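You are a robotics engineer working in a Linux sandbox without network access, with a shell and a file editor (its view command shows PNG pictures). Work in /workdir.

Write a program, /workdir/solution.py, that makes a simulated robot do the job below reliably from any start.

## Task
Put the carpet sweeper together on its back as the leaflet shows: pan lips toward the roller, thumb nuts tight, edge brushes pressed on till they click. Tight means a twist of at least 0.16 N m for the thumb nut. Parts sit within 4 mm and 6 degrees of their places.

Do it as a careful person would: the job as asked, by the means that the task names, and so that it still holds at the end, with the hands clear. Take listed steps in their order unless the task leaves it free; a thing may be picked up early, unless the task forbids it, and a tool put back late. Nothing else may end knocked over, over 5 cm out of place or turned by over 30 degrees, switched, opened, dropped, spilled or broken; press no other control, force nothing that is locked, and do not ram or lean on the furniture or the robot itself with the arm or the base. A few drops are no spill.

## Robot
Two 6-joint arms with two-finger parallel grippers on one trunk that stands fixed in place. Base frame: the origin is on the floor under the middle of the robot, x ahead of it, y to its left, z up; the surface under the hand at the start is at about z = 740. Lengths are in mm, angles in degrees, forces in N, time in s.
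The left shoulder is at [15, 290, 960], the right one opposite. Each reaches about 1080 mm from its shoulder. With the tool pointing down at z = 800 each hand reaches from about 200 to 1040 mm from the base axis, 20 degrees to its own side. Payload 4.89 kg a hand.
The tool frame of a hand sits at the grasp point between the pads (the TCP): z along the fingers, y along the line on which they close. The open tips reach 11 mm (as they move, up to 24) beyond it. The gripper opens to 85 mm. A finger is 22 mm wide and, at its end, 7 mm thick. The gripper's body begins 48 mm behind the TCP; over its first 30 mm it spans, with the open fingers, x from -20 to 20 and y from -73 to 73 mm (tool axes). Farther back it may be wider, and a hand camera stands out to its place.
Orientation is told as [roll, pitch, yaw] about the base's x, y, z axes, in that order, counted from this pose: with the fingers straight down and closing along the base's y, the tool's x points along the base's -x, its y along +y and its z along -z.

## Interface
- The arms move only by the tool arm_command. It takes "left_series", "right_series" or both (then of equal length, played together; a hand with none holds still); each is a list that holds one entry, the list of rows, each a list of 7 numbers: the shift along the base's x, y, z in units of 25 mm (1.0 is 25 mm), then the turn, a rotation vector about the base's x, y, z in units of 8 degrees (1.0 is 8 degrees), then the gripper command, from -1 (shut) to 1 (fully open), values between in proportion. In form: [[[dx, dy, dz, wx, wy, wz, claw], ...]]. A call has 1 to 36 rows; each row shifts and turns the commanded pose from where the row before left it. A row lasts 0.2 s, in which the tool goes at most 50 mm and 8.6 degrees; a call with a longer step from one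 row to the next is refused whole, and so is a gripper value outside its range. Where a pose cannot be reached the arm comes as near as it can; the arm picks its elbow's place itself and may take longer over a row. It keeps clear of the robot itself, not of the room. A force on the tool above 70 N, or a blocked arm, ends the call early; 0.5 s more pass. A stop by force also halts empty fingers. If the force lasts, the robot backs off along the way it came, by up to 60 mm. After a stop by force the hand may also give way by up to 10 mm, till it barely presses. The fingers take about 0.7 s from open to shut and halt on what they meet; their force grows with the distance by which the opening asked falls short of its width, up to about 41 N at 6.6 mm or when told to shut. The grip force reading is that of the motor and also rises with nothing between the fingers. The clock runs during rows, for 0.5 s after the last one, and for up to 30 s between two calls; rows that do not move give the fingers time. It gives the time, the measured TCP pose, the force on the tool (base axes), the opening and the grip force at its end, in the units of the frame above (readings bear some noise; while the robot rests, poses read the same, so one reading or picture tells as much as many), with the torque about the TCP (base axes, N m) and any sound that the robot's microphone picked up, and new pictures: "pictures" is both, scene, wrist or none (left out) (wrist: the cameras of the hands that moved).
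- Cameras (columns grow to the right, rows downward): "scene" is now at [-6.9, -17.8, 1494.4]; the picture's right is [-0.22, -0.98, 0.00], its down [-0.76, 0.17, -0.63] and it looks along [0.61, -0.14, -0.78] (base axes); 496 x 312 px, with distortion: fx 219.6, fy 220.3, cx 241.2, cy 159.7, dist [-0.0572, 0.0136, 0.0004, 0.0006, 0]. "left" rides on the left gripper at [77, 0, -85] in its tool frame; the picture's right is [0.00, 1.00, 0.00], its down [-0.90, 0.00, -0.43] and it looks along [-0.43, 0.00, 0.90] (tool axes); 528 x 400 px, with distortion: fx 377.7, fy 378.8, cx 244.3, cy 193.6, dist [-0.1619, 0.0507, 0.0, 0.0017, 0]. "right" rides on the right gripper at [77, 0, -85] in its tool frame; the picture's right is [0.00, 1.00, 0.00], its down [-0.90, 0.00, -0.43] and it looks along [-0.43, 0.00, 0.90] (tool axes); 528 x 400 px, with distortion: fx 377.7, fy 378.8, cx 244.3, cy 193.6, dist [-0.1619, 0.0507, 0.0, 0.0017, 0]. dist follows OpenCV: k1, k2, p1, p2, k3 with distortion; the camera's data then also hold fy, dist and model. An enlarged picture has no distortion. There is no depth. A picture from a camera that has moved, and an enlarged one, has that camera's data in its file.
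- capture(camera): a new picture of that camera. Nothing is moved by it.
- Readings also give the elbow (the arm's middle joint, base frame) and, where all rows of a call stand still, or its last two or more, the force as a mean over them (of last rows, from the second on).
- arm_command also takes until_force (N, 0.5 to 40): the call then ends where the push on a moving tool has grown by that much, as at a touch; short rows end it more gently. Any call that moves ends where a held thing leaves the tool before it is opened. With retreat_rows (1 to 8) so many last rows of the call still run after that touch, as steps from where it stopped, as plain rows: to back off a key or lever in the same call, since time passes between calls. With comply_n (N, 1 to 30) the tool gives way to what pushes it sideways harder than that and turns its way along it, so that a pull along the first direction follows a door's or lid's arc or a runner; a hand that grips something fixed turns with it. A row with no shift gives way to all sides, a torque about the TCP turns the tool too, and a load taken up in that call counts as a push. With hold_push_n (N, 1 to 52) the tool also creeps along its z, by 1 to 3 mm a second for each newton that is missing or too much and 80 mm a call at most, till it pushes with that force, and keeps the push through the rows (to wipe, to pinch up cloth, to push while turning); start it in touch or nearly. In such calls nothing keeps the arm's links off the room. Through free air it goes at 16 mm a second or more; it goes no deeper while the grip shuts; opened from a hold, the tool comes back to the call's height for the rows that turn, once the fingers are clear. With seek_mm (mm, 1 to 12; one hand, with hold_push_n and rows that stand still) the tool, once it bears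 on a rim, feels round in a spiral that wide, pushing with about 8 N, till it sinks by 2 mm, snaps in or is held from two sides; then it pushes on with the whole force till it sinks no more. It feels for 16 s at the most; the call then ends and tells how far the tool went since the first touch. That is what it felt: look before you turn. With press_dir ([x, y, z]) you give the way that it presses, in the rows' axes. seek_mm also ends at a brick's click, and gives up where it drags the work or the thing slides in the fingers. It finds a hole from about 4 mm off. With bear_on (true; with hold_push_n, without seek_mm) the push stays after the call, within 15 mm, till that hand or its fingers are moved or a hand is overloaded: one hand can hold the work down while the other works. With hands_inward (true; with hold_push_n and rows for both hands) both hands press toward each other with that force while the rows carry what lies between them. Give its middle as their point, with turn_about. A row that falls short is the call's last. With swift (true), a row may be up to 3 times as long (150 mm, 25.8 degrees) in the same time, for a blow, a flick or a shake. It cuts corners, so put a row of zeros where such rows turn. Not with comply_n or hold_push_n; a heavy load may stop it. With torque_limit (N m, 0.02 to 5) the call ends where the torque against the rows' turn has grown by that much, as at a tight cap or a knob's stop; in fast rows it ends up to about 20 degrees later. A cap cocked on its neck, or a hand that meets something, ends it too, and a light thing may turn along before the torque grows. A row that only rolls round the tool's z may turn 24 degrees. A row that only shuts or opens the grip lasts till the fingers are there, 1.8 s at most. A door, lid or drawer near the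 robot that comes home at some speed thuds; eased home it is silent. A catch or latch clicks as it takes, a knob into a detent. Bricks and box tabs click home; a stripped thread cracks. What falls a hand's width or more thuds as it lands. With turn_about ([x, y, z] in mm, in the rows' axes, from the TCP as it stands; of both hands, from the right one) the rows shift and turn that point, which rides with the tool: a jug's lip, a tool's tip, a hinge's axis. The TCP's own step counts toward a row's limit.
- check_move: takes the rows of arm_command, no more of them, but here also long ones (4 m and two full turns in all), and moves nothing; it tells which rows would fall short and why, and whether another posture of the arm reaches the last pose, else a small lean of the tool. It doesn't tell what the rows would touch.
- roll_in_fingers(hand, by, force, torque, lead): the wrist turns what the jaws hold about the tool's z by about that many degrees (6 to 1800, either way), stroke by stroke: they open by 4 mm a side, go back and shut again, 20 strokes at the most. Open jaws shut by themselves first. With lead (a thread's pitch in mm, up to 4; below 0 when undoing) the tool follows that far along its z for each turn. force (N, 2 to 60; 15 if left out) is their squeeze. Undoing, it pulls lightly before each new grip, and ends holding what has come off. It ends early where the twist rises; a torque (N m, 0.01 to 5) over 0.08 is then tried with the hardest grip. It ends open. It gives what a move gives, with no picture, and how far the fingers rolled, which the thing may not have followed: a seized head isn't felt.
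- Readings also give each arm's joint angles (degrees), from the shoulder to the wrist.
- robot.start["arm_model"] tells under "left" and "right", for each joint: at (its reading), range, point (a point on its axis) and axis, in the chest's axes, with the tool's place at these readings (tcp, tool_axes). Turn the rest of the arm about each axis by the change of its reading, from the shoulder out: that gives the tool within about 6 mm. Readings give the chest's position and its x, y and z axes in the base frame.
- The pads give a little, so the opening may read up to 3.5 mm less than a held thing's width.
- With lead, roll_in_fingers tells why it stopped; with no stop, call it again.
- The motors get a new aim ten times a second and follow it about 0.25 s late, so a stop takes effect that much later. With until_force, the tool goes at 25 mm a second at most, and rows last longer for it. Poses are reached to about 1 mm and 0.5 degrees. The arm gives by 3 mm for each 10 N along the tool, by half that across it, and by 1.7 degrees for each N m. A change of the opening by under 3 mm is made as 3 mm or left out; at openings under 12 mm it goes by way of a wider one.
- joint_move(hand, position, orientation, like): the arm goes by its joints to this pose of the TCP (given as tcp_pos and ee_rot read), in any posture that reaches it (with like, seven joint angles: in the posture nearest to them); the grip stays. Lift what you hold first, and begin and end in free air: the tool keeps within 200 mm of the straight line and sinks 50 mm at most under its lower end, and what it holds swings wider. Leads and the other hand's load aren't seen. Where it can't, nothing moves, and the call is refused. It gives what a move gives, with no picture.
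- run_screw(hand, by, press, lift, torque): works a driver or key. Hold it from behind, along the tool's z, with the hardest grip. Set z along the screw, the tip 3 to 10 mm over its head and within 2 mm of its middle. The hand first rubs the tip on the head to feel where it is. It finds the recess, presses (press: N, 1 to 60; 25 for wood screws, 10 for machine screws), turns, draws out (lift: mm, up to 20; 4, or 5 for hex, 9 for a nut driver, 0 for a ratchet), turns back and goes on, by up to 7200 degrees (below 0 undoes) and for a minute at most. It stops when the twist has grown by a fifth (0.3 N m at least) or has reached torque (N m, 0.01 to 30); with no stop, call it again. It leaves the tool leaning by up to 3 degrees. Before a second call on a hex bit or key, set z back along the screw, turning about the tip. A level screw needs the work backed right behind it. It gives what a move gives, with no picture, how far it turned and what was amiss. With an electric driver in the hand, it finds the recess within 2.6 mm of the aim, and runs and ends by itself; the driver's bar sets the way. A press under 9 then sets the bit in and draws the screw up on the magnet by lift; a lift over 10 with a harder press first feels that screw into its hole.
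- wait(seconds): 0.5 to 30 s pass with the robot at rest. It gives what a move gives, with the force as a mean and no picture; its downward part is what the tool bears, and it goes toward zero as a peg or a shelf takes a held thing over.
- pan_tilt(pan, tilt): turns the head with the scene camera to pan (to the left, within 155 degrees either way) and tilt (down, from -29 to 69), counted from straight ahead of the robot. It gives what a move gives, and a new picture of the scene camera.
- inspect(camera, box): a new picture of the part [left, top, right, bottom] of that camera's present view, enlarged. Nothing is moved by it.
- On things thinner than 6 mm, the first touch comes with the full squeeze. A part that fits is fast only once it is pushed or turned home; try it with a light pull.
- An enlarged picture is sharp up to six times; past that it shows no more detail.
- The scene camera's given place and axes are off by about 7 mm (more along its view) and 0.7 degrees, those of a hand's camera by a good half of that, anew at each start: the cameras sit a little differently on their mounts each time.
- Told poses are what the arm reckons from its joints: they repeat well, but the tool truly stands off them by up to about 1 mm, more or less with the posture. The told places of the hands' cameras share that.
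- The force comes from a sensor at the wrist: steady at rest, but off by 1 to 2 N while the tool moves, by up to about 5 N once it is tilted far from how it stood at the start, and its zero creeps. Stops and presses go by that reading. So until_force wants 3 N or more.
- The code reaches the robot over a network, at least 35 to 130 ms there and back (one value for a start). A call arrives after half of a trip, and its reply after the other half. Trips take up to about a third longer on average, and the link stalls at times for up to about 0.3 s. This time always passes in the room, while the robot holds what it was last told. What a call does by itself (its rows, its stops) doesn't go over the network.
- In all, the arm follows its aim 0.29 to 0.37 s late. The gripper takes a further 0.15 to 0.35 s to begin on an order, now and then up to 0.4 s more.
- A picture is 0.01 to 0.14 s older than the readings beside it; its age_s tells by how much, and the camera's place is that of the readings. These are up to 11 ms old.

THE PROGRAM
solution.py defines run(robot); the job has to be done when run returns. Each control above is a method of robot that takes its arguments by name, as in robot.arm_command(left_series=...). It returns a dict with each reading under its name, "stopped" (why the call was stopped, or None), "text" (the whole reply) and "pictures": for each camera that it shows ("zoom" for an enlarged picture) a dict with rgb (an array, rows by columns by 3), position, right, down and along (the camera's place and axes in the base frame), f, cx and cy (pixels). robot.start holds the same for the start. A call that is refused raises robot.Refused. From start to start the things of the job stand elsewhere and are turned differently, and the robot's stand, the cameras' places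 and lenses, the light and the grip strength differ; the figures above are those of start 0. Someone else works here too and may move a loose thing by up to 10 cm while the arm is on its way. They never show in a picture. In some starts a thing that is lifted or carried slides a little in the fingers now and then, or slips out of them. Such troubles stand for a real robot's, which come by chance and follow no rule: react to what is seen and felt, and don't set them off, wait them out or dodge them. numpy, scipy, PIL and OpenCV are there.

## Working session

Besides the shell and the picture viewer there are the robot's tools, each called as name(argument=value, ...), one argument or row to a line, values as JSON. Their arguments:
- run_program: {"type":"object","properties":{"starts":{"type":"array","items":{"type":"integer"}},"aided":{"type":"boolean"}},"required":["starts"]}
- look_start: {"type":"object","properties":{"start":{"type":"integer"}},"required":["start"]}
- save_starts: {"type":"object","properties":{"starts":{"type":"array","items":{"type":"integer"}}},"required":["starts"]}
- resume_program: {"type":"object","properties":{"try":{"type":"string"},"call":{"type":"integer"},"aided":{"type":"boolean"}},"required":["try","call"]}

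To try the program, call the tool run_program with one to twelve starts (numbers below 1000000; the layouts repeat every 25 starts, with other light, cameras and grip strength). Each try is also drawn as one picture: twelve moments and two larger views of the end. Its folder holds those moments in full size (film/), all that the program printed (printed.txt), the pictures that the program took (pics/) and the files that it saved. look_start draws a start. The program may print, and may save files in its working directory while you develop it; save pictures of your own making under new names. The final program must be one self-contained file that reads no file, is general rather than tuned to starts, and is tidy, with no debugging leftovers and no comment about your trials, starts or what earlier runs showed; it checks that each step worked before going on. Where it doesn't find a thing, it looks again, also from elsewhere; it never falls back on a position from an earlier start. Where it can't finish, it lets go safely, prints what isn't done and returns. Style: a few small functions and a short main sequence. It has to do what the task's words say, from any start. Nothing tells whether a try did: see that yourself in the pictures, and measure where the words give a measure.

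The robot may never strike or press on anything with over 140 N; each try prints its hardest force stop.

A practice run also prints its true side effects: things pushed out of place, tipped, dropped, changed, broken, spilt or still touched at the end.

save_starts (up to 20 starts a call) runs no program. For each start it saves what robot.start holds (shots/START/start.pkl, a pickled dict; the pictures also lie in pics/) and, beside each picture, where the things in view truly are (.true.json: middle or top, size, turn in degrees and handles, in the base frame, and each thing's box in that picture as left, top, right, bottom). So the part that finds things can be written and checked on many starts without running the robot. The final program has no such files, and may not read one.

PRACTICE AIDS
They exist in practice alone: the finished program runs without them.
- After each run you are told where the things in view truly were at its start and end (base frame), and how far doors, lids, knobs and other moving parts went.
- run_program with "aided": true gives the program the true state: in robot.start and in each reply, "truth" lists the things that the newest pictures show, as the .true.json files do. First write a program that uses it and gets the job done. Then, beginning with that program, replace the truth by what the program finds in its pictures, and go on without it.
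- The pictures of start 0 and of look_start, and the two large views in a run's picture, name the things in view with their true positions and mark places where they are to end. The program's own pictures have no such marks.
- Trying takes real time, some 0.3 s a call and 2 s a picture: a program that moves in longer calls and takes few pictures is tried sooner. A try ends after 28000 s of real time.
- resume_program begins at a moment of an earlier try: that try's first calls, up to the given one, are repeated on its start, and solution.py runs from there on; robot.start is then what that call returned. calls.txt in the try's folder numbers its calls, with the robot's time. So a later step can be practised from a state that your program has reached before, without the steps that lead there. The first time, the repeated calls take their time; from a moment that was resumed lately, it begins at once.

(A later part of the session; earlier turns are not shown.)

View /workdir/dev/v.png

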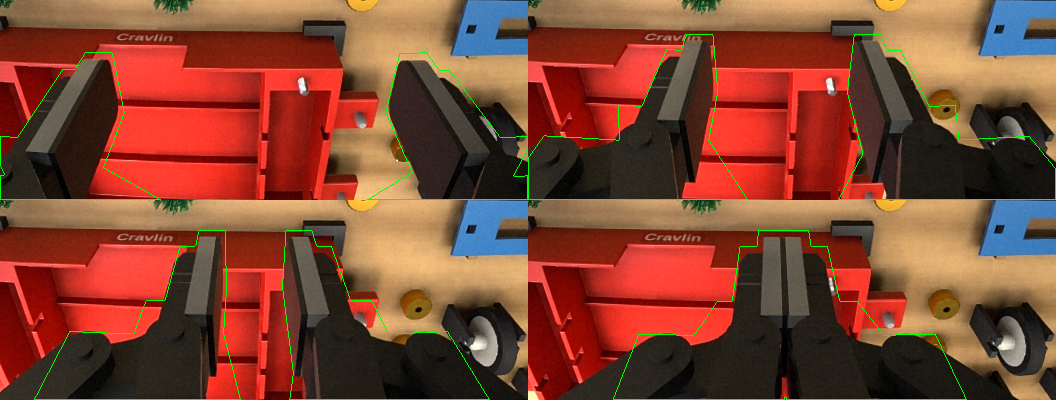

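run_program(
  starts=[0,2,3,8,11,12,15,17],
  aided=true,
)

```text
start 0: the program crashed; ended at 5 s after 3 calls; force stops 0; side effects: none; picture: runs/010_start0/film.png
truly, at the start (base frame, mm): dust pan middle [669.0, -490.0, 769.0], turned -17.0 degrees; dust pan middle [548.0, -445.0, 769.0], turned -104.0 degrees; brush roller middle [461.0, -419.0, 780.0], turned -104.0 degrees; sweeper wheel middle [790.0, 175.0, 780.0], turned -104.0 degrees; sweeper wheel middle [767.0, 78.0, 780.0], turned -104.0 degrees; sweeper wheel middle [708.0, 195.0, 780.0], turned -104.0 degrees; sweeper wheel middle [684.0, 98.0, 780.0], turned -104.0 degrees; axle cover middle [608.0, 168.0, 760.0], turned -14.0 degrees; axle cover middle [530.0, 187.0, 760.0], turned -14.0 degrees; wiper strip middle [382.0, -405.0, 767.0], turned -104.0 degrees; thumb nut middle [534.0, -33.0, 755.0], turned 13.0 degrees; thumb nut middle [469.0, 26.0, 755.0], turned 36.0 degrees; thumb nut middle [453.0, 92.0, 752.0], turned 149.0 degrees; thumb nut middle [744.0, 19.0, 755.0], turned -141.0 degrees; edge brush middle [477.0, -220.0, 763.0], turned -59.0 degrees; edge brush middle [466.0, -46.0, 763.0], turned -80.0 degrees
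truly, at the end (base frame, mm): dust pan middle [669.0, -490.0, 769.0], turned -17.0 degrees; dust pan middle [548.0, -445.0, 769.0], turned -104.0 degrees; brush roller middle [461.0, -419.0, 780.0], turned -104.0 degrees; sweeper wheel middle [790.0, 175.0, 780.0], turned -104.0 degrees; sweeper wheel middle [767.0, 78.0, 780.0], turned -104.0 degrees; sweeper wheel middle [708.0, 195.0, 780.0], turned -104.0 degrees; sweeper wheel middle [684.0, 98.0, 780.0], turned -104.0 degrees; axle cover middle [608.0, 168.0, 760.0], turned -14.0 degrees; axle cover middle [530.0, 187.0, 760.0], turned -14.0 degrees; wiper strip middle [382.0, -405.0, 767.0], turned -104.0 degrees; thumb nut middle [534.0, -33.0, 755.0], turned 13.0 degrees; thumb nut middle [469.0, 26.0, 755.0], turned 36.0 degrees; thumb nut middle [453.0, 92.0, 752.0], turned 149.0 degrees; thumb nut middle [744.0, 19.0, 755.0], turned -141.0 degrees; edge brush middle [477.0, -220.0, 763.0], turned -59.0 degrees; edge brush middle [466.0, -46.0, 763.0], turned -80.0 degrees
shell [ 622. -148.  793.    0.    0.  -13.]
Traceback (most recent call last):
  File "solution.py", line 403, in run
    D['cal_'+s]=[v.raw for v in calibrate(h)]
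                                ~~~~~~~~~^^^
  File "solution.py", line 383, in calibrate
    views.append(hand.zoom(block((-100, 100), (-135, 135), (0,))))
                 ~~~~~~~~~^^^^^^^^^^^^^^^^^^^^^^^^^^^^^^^^^^^^^^^
  File "solution.py", line 322, in zoom
    return self.view(self.reply["pictures"]["zoom"])
           ~~~~~~~~~^^^^^^^^^^^^^^^^^^^^^^^^^^^^^^^^
  File "solution.py", line 394, in _view
    v=_view0(self,picture); v.raw=dict(picture=picture,frame=self.frame,mount=self.mount,measured=self.measured(),width=self.width(),truth=self.reply.get('truth'),side=self.side); return v
  File "solution.py", line 304, in view
    for body in finger_bodies(self.width()):
                              ~~~~~~~~~~^^
  File "solution.py", line 241, in width
    return float(self.read("grip_width"))
                 ~~~~~~~~~^^^^^^^^^^^^^^
  File "solution.py", line 232, in read
    return np.array(self.reply[f"{self.side}_{name}"], float)
                    ~~~~~~~~~~^^^^^^^^^^^^^^^^^^^^^^^
KeyError: 'left_grip_width'

start 2: the program crashed; ended at 6 s after 3 calls; force stops 0; side effects: none; picture: runs/010_start2/film.png
truly, at the start (base frame, mm): dust pan middle [733.0, -493.0, 766.0], turned -26.0 degrees; dust pan middle [568.0, -416.0, 769.0], turned 75.0 degrees; brush roller middle [470.0, -428.0, 780.0], turned -98.0 degrees; sweeper wheel middle [735.0, 198.0, 780.0], turned -98.0 degrees; sweeper wheel middle [722.0, 99.0, 780.0], turned -98.0 degrees; sweeper wheel middle [651.0, 209.0, 780.0], turned -98.0 degrees; sweeper wheel middle [638.0, 110.0, 780.0], turned -98.0 degrees; axle cover middle [555.0, 171.0, 760.0], turned -8.0 degrees; axle cover middle [475.0, 182.0, 760.0], turned -8.0 degrees; wiper strip middle [389.0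, -422.0, 767.0], turned -98.0 degrees; thumb nut middle [394.0, -11.0, 751.0], turned 51.0 degrees; thumb nut middle [462.0, -12.0, 755.0], turned -177.0 degrees; thumb nut middle [430.0, 233.0, 751.0], turned -131.0 degrees; thumb nut middle [379.0, -109.0, 746.0], turned 86.0 degrees; edge brush middle [354.0, -240.0, 752.0], turned 64.0 degrees; edge brush middle [465.0, -117.0, 763.0], turned 111.0 degrees
truly, at the end (base frame, mm): dust pan middle [733.0, -493.0, 766.0], turned -26.0 degrees; dust pan middle [568.0, -416.0, 769.0], turned 75.0 degrees; brush roller middle [470.0, -428.0, 780.0], turned -98.0 degrees; sweeper wheel middle [735.0, 198.0, 780.0], turned -98.0 degrees; sweeper wheel middle [722.0, 99.0, 780.0], turned -98.0 degrees; sweeper wheel middle [651.0, 209.0, 780.0], turned -98.0 degrees; sweeper wheel middle [638.0, 110.0, 780.0], turned -98.0 degrees; axle cover middle [555.0, 171.0, 760.0], turned -8.0 degrees; axle cover middle [475.0, 182.0, 760.0], turned -8.0 degrees; wiper strip middle [389.0, -422.0, 767.0], turned -98.0 degrees; thumb nut middle [394.0, -11.0, 751.0], turned 51.0 degrees; thumb nut middle [462.0, -12.0, 755.0], turned -177.0 degrees; thumb nut middle [430.0, 233.0, 751.0], turned -131.0 degrees; thumb nut middle [379.0, -109.0, 746.0], turned 86.0 degrees; edge brush middle [354.0, -240.0, 752.0], turned 64.0 degrees; edge brush middle [465.0, -117.0, 763.0], turned 111.0 degrees
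shell [ 614. -148.  793.    0.    0.   -7.]
Traceback (most recent call last):
  File "solution.py", line 403, in run
    D['cal_'+s]=[v.raw for v in calibrate(h)]
                                ~~~~~~~~~^^^
  File "solution.py", line 383, in calibrate
    views.append(hand.zoom(block((-100, 100), (-135, 135), (0,))))
                 ~~~~~~~~~^^^^^^^^^^^^^^^^^^^^^^^^^^^^^^^^^^^^^^^
  File "solution.py", line 322, in zoom
    return self.view(self.reply["pictures"]["zoom"])
           ~~~~~~~~~^^^^^^^^^^^^^^^^^^^^^^^^^^^^^^^^
  File "solution.py", line 394, in _view
    v=_view0(self,picture); v.raw=dict(picture=picture,frame=self.frame,mount=self.mount,measured=self.measured(),width=self.width(),truth=self.reply.get('truth'),side=self.side); return v
  File "solution.py", line 304, in view
    for body in finger_bodies(self.width()):
                              ~~~~~~~~~~^^
  File "solution.py", line 241, in width
    return float(self.read("grip_width"))
                 ~~~~~~~~~^^^^^^^^^^^^^^
  File "solution.py", line 232, in read
    return np.array(self.reply[f"{self.side}_{name}"], float)
                    ~~~~~~~~~~^^^^^^^^^^^^^^^^^^^^^^^
KeyError: 'left_grip_width'

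start 3: the program crashed; ended at 7 s after 3 calls; force stops 0; side effects: none; picture: runs/010_start3/film.png
truly, at the start (base frame, mm): dust pan middle [728.0, -113.0, 769.0], turned -78.0 degrees; dust pan middle [638.0, -132.0, 769.0], turned -78.0 degrees; brush roller middle [548.0, -147.0, 780.0], turned -78.0 degrees; sweeper wheel middle [583.0, 531.0, 780.0], turned -78.0 degrees; sweeper wheel middle [604.0, 434.0, 780.0], turned -78.0 degrees; sweeper wheel middle [500.0, 513.0, 780.0], turned -78.0 degrees; sweeper wheel middle [521.0, 415.0, 780.0], turned -78.0 degrees; axle cover middle [422.0, 445.0, 760.0], turned 12.0 degrees; axle cover middle [344.0, 427.0, 760.0], turned 12.0 degrees; wiper strip middle [471.0, -169.0, 767.0], turned -78.0 degrees; thumb nut middle [435.0, 277.0, 755.0], turned -134.0 degrees; thumb nut middle [564.0, 369.0, 755.0], turned -128.0 degrees; thumb nut middle [516.0, 357.0, 755.0], turned 114.0 degrees; thumb nut middle [312.0, 295.0, 751.0], turned -81.0 degrees; edge brush middle [423.0, -48.0, 763.0], turned -16.0 degrees; edge brush middle [453.0, 158.0, 763.0], turned 101.0 degrees
truly, at the end (base frame, mm): dust pan middle [728.0, -113.0, 769.0], turned -78.0 degrees; dust pan middle [638.0, -132.0, 769.0], turned -78.0 degrees; brush roller middle [548.0, -147.0, 780.0], turned -78.0 degrees; sweeper wheel middle [583.0, 531.0, 780.0], turned -78.0 degrees; sweeper wheel middle [604.0, 434.0, 780.0], turned -78.0 degrees; sweeper wheel middle [500.0, 513.0, 780.0], turned -78.0 degrees; sweeper wheel middle [521.0, 415.0, 780.0], turned -78.0 degrees; axle cover middle [422.0, 445.0, 760.0], turned 12.0 degrees; axle cover middle [344.0, 427.0, 760.0], turned 12.0 degrees; wiper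 strip middle [471.0, -169.0, 767.0], turned -78.0 degrees; thumb nut middle [435.0, 277.0, 755.0], turned -134.0 degrees; thumb nut middle [564.0, 369.0, 755.0], turned -128.0 degrees; thumb nut middle [516.0, 357.0, 755.0], turned 114.0 degrees; thumb nut middle [312.0, 295.0, 751.0], turned -81.0 degrees; edge brush middle [423.0, -48.0, 763.0], turned -16.0 degrees; edge brush middle [453.0, 158.0, 763.0], turned 101.0 degrees
shell [578. 176. 793.   0.   0.  13.]
Traceback (most recent call last):
  File "solution.py", line 403, in run
    D['cal_'+s]=[v.raw for v in calibrate(h)]
                                ~~~~~~~~~^^^
  File "solution.py", line 383, in calibrate
    views.append(hand.zoom(block((-100, 100), (-135, 135), (0,))))
                 ~~~~~~~~~^^^^^^^^^^^^^^^^^^^^^^^^^^^^^^^^^^^^^^^
  File "solution.py", line 322, in zoom
    return self.view(self.reply["pictures"]["zoom"])
           ~~~~~~~~~^^^^^^^^^^^^^^^^^^^^^^^^^^^^^^^^
  File "solution.py", line 394, in _view
    v=_view0(self,picture); v.raw=dict(picture=picture,frame=self.frame,mount=self.mount,measured=self.measured(),width=self.width(),truth=self.reply.get('truth'),side=self.side); return v
  File "solution.py", line 304, in view
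    for body in finger_bodies(self.width()):
                              ~~~~~~~~~~^^
  File "solution.py", line 241, in width
    return float(self.read("grip_width"))
                 ~~~~~~~~~^^^^^^^^^^^^^^
  File "solution.py", line 232, in read
    return np.array(self.reply[f"{self.side}_{name}"], float)
                    ~~~~~~~~~~^^^^^^^^^^^^^^^^^^^^^^^
KeyError: 'left_grip_width'

start 8: the program crashed; ended at 6 s after 3 calls; force stops 0; side effects: none; picture: runs/010_start8/film.png
truly, at the start (base frame, mm): dust pan middle [860.0, -475.0, 767.0], turned 147.0 degrees; dust pan middle [699.0, -428.0, 769.0], turned -99.0 degrees; brush roller middle [610.0, -409.0, 780.0], turned -99.0 degrees; sweeper wheel middle [891.0, 210.0, 780.0], turned -99.0 degrees; sweeper wheel middle [875.0, 111.0, 780.0], turned -99.0 degrees; sweeper wheel middle [807.0, 223.0, 780.0], turned -99.0 degrees; sweeper wheel middle [791.0, 124.0, 780.0], turned -99.0 degrees; axle cover middle [710.0, 188.0, 760.0], turned -9.0 degrees; axle cover middle [631.0, 200.0, 760.0], turned -9.0 degrees; wiper strip middle [530.0, -402.0, 767.0], turned -99.0 degrees; thumb nut middle [653.0, 55.0, 755.0], turned -99.0 degrees; thumb nut middle [839.0, 45.0, 755.0], turned -65.0 degrees; thumb nut middle [782.0, 74.0, 755.0], turned 128.0 degrees; thumb nut middle [595.0, 83.0, 755.0], turned 62.0 degrees; edge brush middle [516.0, -128.0, 752.0], turned 47.0 degrees; edge brush middle [520.0, -269.0, 763.0], turned -42.0 degrees
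truly, at the end (base frame, mm): dust pan middle [860.0, -475.0, 767.0], turned 147.0 degrees; dust pan middle [699.0, -428.0, 769.0], turned -99.0 degrees; brush roller middle [610.0, -409.0, 780.0], turned -99.0 degrees; sweeper wheel middle [891.0, 210.0, 780.0], turned -99.0 degrees; sweeper wheel middle [875.0, 111.0, 780.0], turned -99.0 degrees; sweeper wheel middle [807.0, 223.0, 780.0], turned -99.0 degrees; sweeper wheel middle [791.0, 124.0, 780.0], turned -99.0 degrees; axle cover middle [710.0, 188.0, 760.0], turned -9.0 degrees; axle cover middle [631.0, 200.0, 760.0], turned -9.0 degrees; wiper strip middle [530.0, -402.0, 767.0], turned -99.0 degrees; thumb nut middle [653.0, 55.0, 755.0], turned -99.0 degrees; thumb nut middle [839.0, 45.0, 755.0], turned -65.0 degrees; thumb nut middle [782.0, 74.0, 755.0], turned 128.0 degrees; thumb nut middle [595.0, 83.0, 755.0], turned 62.0 degrees; edge brush middle [516.0, -128.0, 752.0], turned 47.0 degrees; edge brush middle [520.0, -269.0, 763.0], turned -42.0 degrees
shell [ 746. -136.  793.    0.    0.   -9.]
Traceback (most recent call last):
  File "solution.py", line 403, in run
    D['cal_'+s]=[v.raw for v in calibrate(h)]
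                                ~~~~~~~~~^^^
  File "solution.py", line 383, in calibrate
    views.append(hand.zoom(block((-100, 100), (-135, 135), (0,))))
                 ~~~~~~~~~^^^^^^^^^^^^^^^^^^^^^^^^^^^^^^^^^^^^^^^
  File "solution.py", line 322, in zoom
    return self.view(self.reply["pictures"]["zoom"])
           ~~~~~~~~~^^^^^^^^^^^^^^^^^^^^^^^^^^^^^^^^
  File "solution.py", line 394, in _view
    v=_view0(self,picture); v.raw=dict(picture=picture,frame=self.frame,mount=self.mount,measured=self.measured(),width=self.width(),truth=self.reply.get('truth'),side=self.side); return v
  File "solution.py", line 304, in view
    for body in finger_bodies(self.width()):
                              ~~~~~~~~~~^^
  File "solution.py", line 241, in width
    return float(self.read("grip_width"))
                 ~~~~~~~~~^^^^^^^^^^^^^^
  File "solution.py", line 232, in read
    return np.array(self.reply[f"{self.side}_{name}"], float)
                    ~~~~~~~~~~^^^^^^^^^^^^^^^^^^^^^^^
KeyError: 'left_grip_width'

start 11: the program crashed; ended at 6 s after 3 calls; force stops 0; side effects: none; picture: runs/010_start11/film.png
truly, at the start (base frame, mm): dust pan middle [881.0, -409.0, 764.0], turned -140.0 degrees; dust pan middle [670.0, -336.0, 769.0], turned -93.0 degrees; brush roller middle [580.0, -327.0, 780.0], turned -93.0 degrees; sweeper wheel middle [793.0, 318.0, 780.0], turned -93.0 degrees; sweeper wheel middle [788.0, 219.0, 780.0], turned -93.0 degrees; sweeper wheel middle [708.0, 323.0, 780.0], turned -93.0 degrees; sweeper wheel middle [703.0, 223.0, 780.0], turned -93.0 degrees; axle cover middle [615.0, 277.0, 760.0], turned -3.0 degrees; axle cover middle [536.0, 281.0, 760.0], turned -3.0 degrees; wiper strip middle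 [500.0, -328.0, 767.0], turned -93.0 degrees; thumb nut middle [478.0, 168.0, 751.0], turned 180.0 degrees; thumb nut middle [477.0, 267.0, 746.0], turned 77.0 degrees; thumb nut middle [517.0, 142.0, 755.0], turned -93.0 degrees; thumb nut middle [493.0, 94.0, 755.0], turned 105.0 degrees; edge brush middle [575.0, 6.0, 763.0], turned 70.0 degrees; edge brush middle [478.0, -26.0, 763.0], turned 44.0 degrees
truly, at the end (base frame, mm): dust pan middle [881.0, -409.0, 764.0], turned -140.0 degrees; dust pan middle [670.0, -336.0, 769.0], turned -93.0 degrees; brush roller middle [580.0, -327.0, 780.0], turned -93.0 degrees; sweeper wheel middle [793.0, 318.0, 780.0], turned -93.0 degrees; sweeper wheel middle [788.0, 219.0, 780.0], turned -93.0 degrees; sweeper wheel middle [708.0, 323.0, 780.0], turned -93.0 degrees; sweeper wheel middle [703.0, 223.0, 780.0], turned -93.0 degrees; axle cover middle [615.0, 277.0, 760.0], turned -3.0 degrees; axle cover middle [536.0, 281.0, 760.0], turned -3.0 degrees; wiper strip middle [500.0, -328.0, 767.0], turned -93.0 degrees; thumb nut middle [478.0, 168.0, 751.0], turned 180.0 degrees; thumb nut middle [477.0, 267.0, 746.0], turned 77.0 degrees; thumb nut middle [517.0, 142.0, 755.0], turned -93.0 degrees; thumb nut middle [493.0, 94.0, 755.0], turned 105.0 degrees; edge brush middle [575.0, 6.0, 763.0], turned 70.0 degrees; edge brush middle [478.0, -26.0, 763.0], turned 44.0 degrees
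shell [686. -40. 793.   0.   0.  -3.]
Traceback (most recent call last):
  File "solution.py", line 403, in run
    D['cal_'+s]=[v.raw for v in calibrate(h)]
                                ~~~~~~~~~^^^
  File "solution.py", line 383, in calibrate
    views.append(hand.zoom(block((-100, 100), (-135, 135), (0,))))
                 ~~~~~~~~~^^^^^^^^^^^^^^^^^^^^^^^^^^^^^^^^^^^^^^^
  File "solution.py", line 322, in zoom
    return self.view(self.reply["pictures"]["zoom"])
           ~~~~~~~~~^^^^^^^^^^^^^^^^^^^^^^^^^^^^^^^^
  File "solution.py", line 394, in _view
    v=_view0(self,picture); v.raw=dict(picture=picture,frame=self.frame,mount=self.mount,measured=self.measured(),width=self.width(),truth=self.reply.get('truth'),side=self.side); return v
  File "solution.py", line 304, in view
    for body in finger_bodies(self.width()):
                              ~~~~~~~~~~^^
  File "solution.py", line 241, in width
    return float(self.read("grip_width"))
                 ~~~~~~~~~^^^^^^^^^^^^^^
  File "solution.py", line 232, in read
    return np.array(self.reply[f"{self.side}_{name}"], float)
                    ~~~~~~~~~~^^^^^^^^^^^^^^^^^^^^^^^
KeyError: 'left_grip_width'

start 12: the program crashed; ended at 7 s after 3 calls; force stops 0; side effects: none; picture: runs/010_start12/film.png
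truly, at the start (base frame, mm): dust pan middle [878.0, -181.0, 768.0], turned 130.0 degrees; dust pan middle [721.0, -153.0, 769.0], turned -80.0 degrees; brush roller middle [631.0, -164.0, 780.0], turned -80.0 degrees; sweeper wheel middle [695.0, 512.0, 780.0], turned -80.0 degrees; sweeper wheel middle [712.0, 414.0, 780.0], turned -80.0 degrees; sweeper wheel middle [611.0, 498.0, 780.0], turned -80.0 degrees; sweeper wheel middle [628.0, 399.0, 780.0], turned -80.0 degrees; axle cover middle [530.0, 433.0, 760.0], turned 10.0 degrees; axle cover middle [452.0, 419.0, 760.0], turned 10.0 degrees; wiper strip middle [553.0, -183.0, 767.0], turned -80.0 degrees; thumb nut middle [696.0, 338.0, 755.0], turned 7.0 degrees; thumb nut middle [536.0, 252.0, 755.0], turned -163.0 degrees; thumb nut middle [397.0, 421.0, 751.0], turned 174.0 degrees; thumb nut middle [439.0, 193.0, 752.0], turned -44.0 degrees; edge brush middle [538.0, 184.0, 763.0], turned -11.0 degrees; edge brush middle [489.0, -5.0, 763.0], turned 51.0 degrees
truly, at the end (base frame, mm): dust pan middle [878.0, -181.0, 768.0], turned 130.0 degrees; dust pan middle [721.0, -153.0, 769.0], turned -80.0 degrees; brush roller middle [631.0, -164.0, 780.0], turned -80.0 degrees; sweeper wheel middle [695.0, 512.0, 780.0], turned -80.0 degrees; sweeper wheel middle [712.0, 414.0, 780.0], turned -80.0 degrees; sweeper wheel middle [611.0, 498.0, 780.0], turned -80.0 degrees; sweeper wheel middle [628.0, 399.0, 780.0], turned -80.0 degrees; axle cover middle [530.0, 433.0, 760.0], turned 10.0 degrees; axle cover middle [452.0, 419.0, 760.0], turned 10.0 degrees; wiper strip middle [553.0, -183.0, 767.0], turned -80.0 degrees; thumb nut middle [696.0, 338.0, 755.0], turned 7.0 degrees; thumb nut middle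 [536.0, 252.0, 755.0], turned -163.0 degrees; thumb nut middle [397.0, 421.0, 751.0], turned 174.0 degrees; thumb nut middle [439.0, 193.0, 752.0], turned -44.0 degrees; edge brush middle [538.0, 184.0, 763.0], turned -11.0 degrees; edge brush middle [489.0, -5.0, 763.0], turned 51.0 degrees
shell [674. 156. 793.   0.   0.  11.]
Traceback (most recent call last):
  File "solution.py", line 403, in run
    D['cal_'+s]=[v.raw for v in calibrate(h)]
                                ~~~~~~~~~^^^
  File "solution.py", line 383, in calibrate
    views.append(hand.zoom(block((-100, 100), (-135, 135), (0,))))
                 ~~~~~~~~~^^^^^^^^^^^^^^^^^^^^^^^^^^^^^^^^^^^^^^^
  File "solution.py", line 322, in zoom
    return self.view(self.reply["pictures"]["zoom"])
           ~~~~~~~~~^^^^^^^^^^^^^^^^^^^^^^^^^^^^^^^^
  File "solution.py", line 394, in _view
    v=_view0(self,picture); v.raw=dict(picture=picture,frame=self.frame,mount=self.mount,measured=self.measured(),width=self.width(),truth=self.reply.get('truth'),side=self.side); return v
  File "solution.py", line 304, in view
    for body in finger_bodies(self.width()):
                              ~~~~~~~~~~^^
  File "solution.py", line 241, in width
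    return float(self.read("grip_width"))
                 ~~~~~~~~~^^^^^^^^^^^^^^
  File "solution.py", line 232, in read
    return np.array(self.reply[f"{self.side}_{name}"], float)
                    ~~~~~~~~~~^^^^^^^^^^^^^^^^^^^^^^^
KeyError: 'left_grip_width'

start 15: the program crashed; ended at 5 s after 3 calls; force stops 0; side effects: none; picture: runs/010_start15/film.png
truly, at the start (base frame, mm): dust pan middle [768.0, -483.0, 766.0], turned 131.0 degrees; dust pan middle [586.0, -439.0, 769.0], turned -93.0 degrees; brush roller middle [496.0, -428.0, 780.0], turned -93.0 degrees; sweeper wheel middle [713.0, 215.0, 780.0], turned -93.0 degrees; sweeper wheel middle [707.0, 115.0, 780.0], turned -93.0 degrees; sweeper wheel middle [628.0, 220.0, 780.0], turned -93.0 degrees; sweeper wheel middle [622.0, 120.0, 780.0], turned -93.0 degrees; axle cover middle [535.0, 175.0, 760.0], turned -3.0 degrees; axle cover middle [455.0, 180.0, 760.0], turned -3.0 degrees; wiper strip middle [415.0, -429.0, 767.0], turned -93.0 degrees; thumb nut middle [705.0, 54.0, 755.0], turned 97.0 degrees; thumb nut middle [395.0, 52.0, 751.0], turned -77.0 degrees; thumb nut middle [390.0, -39.0, 751.0], turned 149.0 degrees; thumb nut middle [402.0, 195.0, 751.0], turned 132.0 degrees; edge brush middle [373.0, -138.0, 752.0], turned -98.0 degrees; edge brush middle [475.0, -126.0, 763.0], turned -39.0 degrees
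truly, at the end (base frame, mm): dust pan middle [768.0, -483.0, 766.0], turned 131.0 degrees; dust pan middle [586.0, -439.0, 769.0], turned -93.0 degrees; brush roller middle [496.0, -428.0, 780.0], turned -93.0 degrees; sweeper wheel middle [713.0, 215.0, 780.0], turned -93.0 degrees; sweeper wheel middle [707.0, 115.0, 780.0], turned -93.0 degrees; sweeper wheel middle [628.0, 220.0, 780.0], turned -93.0 degrees; sweeper wheel middle [622.0, 120.0, 780.0], turned -93.0 degrees; axle cover middle [535.0, 175.0, 760.0], turned -3.0 degrees; axle cover middle [455.0, 180.0, 760.0], turned -3.0 degrees; wiper strip middle [415.0, -429.0, 767.0], turned -93.0 degrees; thumb nut middle [705.0, 54.0, 755.0], turned 97.0 degrees; thumb nut middle [395.0, 52.0, 751.0], turned -77.0 degrees; thumb nut middle [390.0, -39.0, 751.0], turned 149.0 degrees; thumb nut middle [402.0, 195.0, 751.0], turned 132.0 degrees; edge brush middle [373.0, -138.0, 752.0], turned -98.0 degrees; edge brush middle [475.0, -126.0, 763.0], turned -39.0 degrees
shell [ 610. -136.  793.    0.    0.   -3.]
Traceback (most recent call last):
  File "solution.py", line 403, in run
    D['cal_'+s]=[v.raw for v in calibrate(h)]
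                                ~~~~~~~~~^^^
  File "solution.py", line 383, in calibrate
    views.append(hand.zoom(block((-100, 100), (-135, 135), (0,))))
                 ~~~~~~~~~^^^^^^^^^^^^^^^^^^^^^^^^^^^^^^^^^^^^^^^
  File "solution.py", line 322, in zoom
    return self.view(self.reply["pictures"]["zoom"])
           ~~~~~~~~~^^^^^^^^^^^^^^^^^^^^^^^^^^^^^^^^
  File "solution.py", line 394, in _view
    v=_view0(self,picture); v.raw=dict(picture=picture,frame=self.frame,mount=self.mount,measured=self.measured(),width=self.width(),truth=self.reply.get('truth'),side=self.side); return v
  File "solution.py", line 304, in view
    for body in finger_bodies(self.width()):
                              ~~~~~~~~~~^^
  File "solution.py", line 241, in width
    return float(self.read("grip_width"))
                 ~~~~~~~~~^^^^^^^^^^^^^^
  File "solution.py", line 232, in read
    return np.array(self.reply[f"{self.side}_{name}"], float)
                    ~~~~~~~~~~^^^^^^^^^^^^^^^^^^^^^^^
KeyError: 'left_grip_width'

start 17: the program crashed; ended at 6 s after 3 calls; force stops 0; side effects: none; picture: runs/010_start17/film.png
truly, at the start (base frame, mm): dust pan middle [785.0, -474.0, 769.0], turned 150.0 degrees; dust pan middle [650.0, -469.0, 769.0], turned -104.0 degrees; brush roller middle [573.0, -410.0, 780.0], turned -103.0 degrees; sweeper wheel middle [897.0, 187.0, 780.0], turned -103.0 degrees; sweeper wheel middle [874.0, 90.0, 780.0], turned -103.0 degrees; sweeper wheel middle [814.0, 206.0, 780.0], turned -103.0 degrees; sweeper wheel middle [791.0, 109.0, 780.0], turned -103.0 degrees; axle cover middle [714.0, 178.0, 760.0], turned -13.0 degrees; axle cover middle [636.0, 196.0, 760.0], turned -13.0 degrees; wiper strip middle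 [494.0, -397.0, 767.0], turned -103.0 degrees; thumb nut middle [620.0, 74.0, 755.0], turned -14.0 degrees; thumb nut middle [524.0, -35.0, 746.0], turned 111.0 degrees; thumb nut middle [598.0, 15.0, 755.0], turned 27.0 degrees; thumb nut middle [590.0, 235.0, 751.0], turned 15.0 degrees; edge brush middle [596.0, -191.0, 763.0], turned 67.0 degrees; edge brush middle [506.0, -174.0, 763.0], turned -157.0 degrees
truly, at the end (base frame, mm): dust pan middle [785.0, -474.0, 769.0], turned 150.0 degrees; dust pan middle [650.0, -469.0, 769.0], turned -104.0 degrees; brush roller middle [573.0, -410.0, 780.0], turned -103.0 degrees; sweeper wheel middle [897.0, 187.0, 780.0], turned -103.0 degrees; sweeper wheel middle [874.0, 90.0, 780.0], turned -103.0 degrees; sweeper wheel middle [814.0, 206.0, 780.0], turned -103.0 degrees; sweeper wheel middle [791.0, 109.0, 780.0], turned -103.0 degrees; axle cover middle [714.0, 178.0, 760.0], turned -13.0 degrees; axle cover middle [636.0, 196.0, 760.0], turned -13.0 degrees; wiper strip middle [494.0, -397.0, 767.0], turned -103.0 degrees; thumb nut middle [620.0, 74.0, 755.0], turned -14.0 degrees; thumb nut middle [524.0, -35.0, 746.0], turned 111.0 degrees; thumb nut middle [598.0, 15.0, 755.0], turned 27.0 degrees; thumb nut middle [590.0, 235.0, 751.0], turned 15.0 degrees; edge brush middle [596.0, -191.0, 763.0], turned 67.0 degrees; edge brush middle [506.0, -174.0, 763.0], turned -157.0 degrees
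shell [ 762. -152.  793.    0.    0.  -13.]
Traceback (most recent call last):
  File "solution.py", line 403, in run
    D['cal_'+s]=[v.raw for v in calibrate(h)]
                                ~~~~~~~~~^^^
  File "solution.py", line 383, in calibrate
    views.append(hand.zoom(block((-100, 100), (-135, 135), (0,))))
                 ~~~~~~~~~^^^^^^^^^^^^^^^^^^^^^^^^^^^^^^^^^^^^^^^
  File "solution.py", line 322, in zoom
    return self.view(self.reply["pictures"]["zoom"])
           ~~~~~~~~~^^^^^^^^^^^^^^^^^^^^^^^^^^^^^^^^
  File "solution.py", line 394, in _view
    v=_view0(self,picture); v.raw=dict(picture=picture,frame=self.frame,mount=self.mount,measured=self.measured(),width=self.width(),truth=self.reply.get('truth'),side=self.side); return v
  File "solution.py", line 304, in view
    for body in finger_bodies(self.width()):
                              ~~~~~~~~~~^^
  File "solution.py", line 241, in width
    return float(self.read("grip_width"))
                 ~~~~~~~~~^^^^^^^^^^^^^^
  File "solution.py", line 232, in read
    return np.array(self.reply[f"{self.side}_{name}"], float)
                    ~~~~~~~~~~^^^^^^^^^^^^^^^^^^^^^^^
KeyError: 'left_grip_width'
```

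```bash
cd /workdir; ls runs; tail -n 3 runs/01*/printed.txt
```

```text
002_start1
003_start3
004_start3
005_start3
006_start3
007_start3
008_start3
009_start3
010_start0
010_start11
010_start12
010_start15
010_start17
010_start2
010_start3
010_start8
==> runs/010_start0/printed.txt <==
    return np.array(self.reply[f"{self.side}_{name}"], float)
                    ~~~~~~~~~~^^^^^^^^^^^^^^^^^^^^^^^
KeyError: 'left_grip_width'

==> runs/010_start11/printed.txt <==
    return np.array(self.reply[f"{self.side}_{name}"], float)
                    ~~~~~~~~~~^^^^^^^^^^^^^^^^^^^^^^^
KeyError: 'left_grip_width'

==> runs/010_start12/printed.txt <==
    return np.array(self.reply[f"{self.side}_{name}"], float)
                    ~~~~~~~~~~^^^^^^^^^^^^^^^^^^^^^^^
KeyError: 'left_grip_width'

==> runs/010_start15/printed.txt <==
    return np.array(self.reply[f"{self.side}_{name}"], float)
                    ~~~~~~~~~~^^^^^^^^^^^^^^^^^^^^^^^
KeyError: 'left_grip_width'

==> runs/010_start17/printed.txt <==
    return np.array(self.reply[f"{self.side}_{name}"], float)
                    ~~~~~~~~~~^^^^^^^^^^^^^^^^^^^^^^^
KeyError: 'left_grip_width'

==> runs/010_start2/printed.txt <==
    return np.array(self.reply[f"{self.side}_{name}"], float)
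                    ~~~~~~~~~~^^^^^^^^^^^^^^^^^^^^^^^
KeyError: 'left_grip_width'

==> runs/010_start3/printed.txt <==
    return np.array(self.reply[f"{self.side}_{name}"], float)
                    ~~~~~~~~~~^^^^^^^^^^^^^^^^^^^^^^^
KeyError: 'left_grip_width'

==> runs/010_start8/printed.txt <==
    return np.array(self.reply[f"{self.side}_{name}"], float)
                    ~~~~~~~~~~^^^^^^^^^^^^^^^^^^^^^^^
KeyError: 'left_grip_width'
```

```bash
cd /workdir && ls -la . dev dev/src runs && cat dev/build.sh && cat dev/src/10_base.py
```

```text
.:
total 56
drwxr-xr-x  8 agent agent  4096 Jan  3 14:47 .
drwxr-xr-x 22 root  root   4096 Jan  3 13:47 ..
drwxr-xr-x  2 agent agent  4096 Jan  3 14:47 __pycache__
drwxr-xr-x  3 agent agent  4096 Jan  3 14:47 dev
drwxr-xr-x  2 agent agent  4096 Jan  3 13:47 pics
drwxr-xr-x 18 agent agent  4096 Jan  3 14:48 runs
drwxr-xr-x 22 agent agent  4096 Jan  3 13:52 shots
-rw-r--r--  1 agent agent 18648 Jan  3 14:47 solution.py
drwxr-xr-x  3 agent agent  4096 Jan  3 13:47 start0

dev:
total 6992
drwxr-xr-x 3 agent agent    4096 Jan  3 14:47 .
drwxr-xr-x 8 agent agent    4096 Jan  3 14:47 ..
-rw-r--r-- 1 agent agent    3592 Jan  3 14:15 arm0.py
-rw-r--r-- 1 agent agent    2130 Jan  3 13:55 base.py
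-rwxr-xr-x 1 agent agent     199 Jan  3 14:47 build.sh
-rw-r--r-- 1 agent agent     299 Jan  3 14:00 cal3.py
-rw-r--r-- 1 agent agent    1485 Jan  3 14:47 collect.py
-rw-r--r-- 1 agent agent     888 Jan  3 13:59 fit3.npy
-rw-r--r-- 1 agent agent    3237 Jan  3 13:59 fitdims.py
-rw-r--r-- 1 agent agent    1747 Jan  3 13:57 geo.py
-rw-r--r-- 1 agent agent     447 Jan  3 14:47 hook.py
-rwxr-xr-x 1 agent agent     698 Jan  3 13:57 m.py
-rw-r--r-- 1 agent agent     496 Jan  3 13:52 mont.py
-rw-r--r-- 1 agent agent 3045745 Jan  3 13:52 mont0.png
-rw-r--r-- 1 agent agent 3082463 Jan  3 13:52 mont1.png
-rw-r--r-- 1 agent agent   16716 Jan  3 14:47 sol.py
drwxr-xr-x 2 agent agent    4096 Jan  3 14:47 src
-rw-r--r-- 1 agent agent     869 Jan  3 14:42 truthframe.py
-rw-r--r-- 1 agent agent  630607 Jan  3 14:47 v.png
-rw-r--r-- 1 agent agent  313967 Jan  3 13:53 v2.png

dev/src:
total 32
drwxr-xr-x 2 agent agent 4096 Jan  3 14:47 .
drwxr-xr-x 3 agent agent 4096 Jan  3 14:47 ..
-rw-r--r-- 1 agent agent 2997 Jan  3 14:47 10_base.py
-rw-r--r-- 1 agent agent 5907 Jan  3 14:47 20_view.py
-rw-r--r-- 1 agent agent 4658 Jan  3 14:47 30_hand.py
-rw-r--r-- 1 agent agent 3154 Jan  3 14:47 40_shell.py

runs:
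total 72
drwxr-xr-x 18 agent agent 4096 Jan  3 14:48 .
drwxr-xr-x  8 agent agent 4096 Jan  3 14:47 ..
drwxr-xr-x  3 agent agent 4096 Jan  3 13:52 002_start1
drwxr-xr-x  4 agent agent 4096 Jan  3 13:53 003_start3
drwxr-xr-x  4 agent agent 4096 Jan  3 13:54 004_start3
drwxr-xr-x  4 agent agent 4096 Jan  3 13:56 005_start3
drwxr-xr-x  4 agent agent 4096 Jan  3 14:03 006_start3
drwxr-xr-x  4 agent agent 4096 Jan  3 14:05 007_start3
drwxr-xr-x  4 agent agent 4096 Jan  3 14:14 008_start3
drwxr-xr-x  4 agent agent 4096 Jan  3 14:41 009_start3
drwxr-xr-x  4 agent agent 4096 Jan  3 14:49 010_start0
drwxr-xr-x  4 agent agent 4096 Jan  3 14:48 010_start11
drwxr-xr-x  4 agent agent 4096 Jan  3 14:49 010_start12
drwxr-xr-x  4 agent agent 4096 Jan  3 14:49 010_start15
drwxr-xr-x  4 agent agent 4096 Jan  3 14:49 010_start17
drwxr-xr-x  4 agent agent 4096 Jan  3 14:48 010_start2
drwxr-xr-x  4 agent agent 4096 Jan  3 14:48 010_start3
drwxr-xr-x  4 agent agent 4096 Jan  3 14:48 010_start8
#!/bin/bash
# build.sh [extra files]: solution.py = src + extras ; dev/sol.py = src
cd /workdir; cat dev/src/*.py > dev/sol.py; cat dev/src/*.py "$@" > solution.py; python3 -m py_compile solution.py
"""Puts the carpet sweeper together, step by step as its leaflet shows.

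Poses are 4 x 4 matrices in the shell's frame: the origin is in the middle of its upper rim, x points
to the wiper's side, y to the left and z up. Lengths are in mm, angles in degrees. A hand's pose is that
of its TCP: the fingers point along -z and close along y, and the camera sits on the -x side.
"""
from dataclasses import dataclass
from itertools import product

import cv2
import numpy as np
from numpy.linalg import inv, norm
from scipy.ndimage import map_coordinates
from scipy.optimize import least_squares
from scipy.spatial.transform import Rotation

RIM_OVER_FLOOR = 793.0
BOARD, TABLE = -44.0, -53.0
TRAVEL_HEIGHT = 95.0
SIDES = {"left": 1, "right": -1}


class Failed(Exception):
    """A step that cannot be finished."""


# ---------------------------------------------------------------- geometry

def pose(x=0, y=0, z=0, roll=0, pitch=0, yaw=0):
    matrix = np.eye(4)
    matrix[:3, :3] = Rotation.from_euler("xyz", [roll, pitch, yaw], degrees=True).as_matrix()
    matrix[:3, 3] = x, y, z
    return matrix


def numbers(matrix):
    """The six numbers of a pose."""
    return np.r_[matrix[:3, 3], Rotation.from_matrix(matrix[:3, :3]).as_euler("xyz", degrees=True)]


def apply(matrix, points):
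    return np.asarray(points, float) @ matrix[:3, :3].T + matrix[:3, 3]


def unit(vectors):
    return vectors / np.maximum(norm(vectors, axis=-1, keepdims=True), 1e-9)


def wrap(angle, period=360):
    return (angle + period / 2) % period - period / 2


def bearing(vector):
    return np.degrees(np.arctan2(vector[1], vector[0]))


def block(xs, ys, zs):
    return np.array(list(product(xs, ys, zs)), float)


def ring(radius, height, count=32):
    turn = np.linspace(0, 2 * np.pi, count, endpoint=False)
    return np.c_[radius * np.cos(turn), radius * np.sin(turn), np.full(count, float(height))]


def lathe(*profile):
    """Corners of a round body about z, from (radius, height) pairs."""
    return np.vstack([ring(radius, height) for radius, height in profile])


def loop(corners):
    return np.stack([corners, np.roll(corners, -1, 0)], 1)


def rectangle(x0, x1, y0, y1, z):
    return loop(np.array([[x0, y0, z], [x1, y0, z], [x1, y1, z], [x0, y1, z]], float))


def mirrored(segments):
    return np.vstack([np.array(segments, float) * [sx, sy, 1] for sx, sy in product((1, -1), repeat=2)])


def dots(segments, spacing):
    """Points spread evenly along segments, each with its segment's direction."""
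    along = segments[:, 1] - segments[:, 0]
    ends = np.r_[0, np.cumsum(norm(along, axis=1))]
    at = np.arange(spacing / 2, ends[-1], spacing)
    which = np.searchsorted(ends, at) - 1
    direction = unit(along[which])
    return segments[which, 0] + direction * (at - ends[which])[:, None], direction


def tip_reach(opening):
    """How far the finger tips stand out past the TCP; they swing on 57.5 mm links."""
    return np.sqrt(57.5 ** 2 - (opening / 2 - 5.5) ** 2) - 33
```

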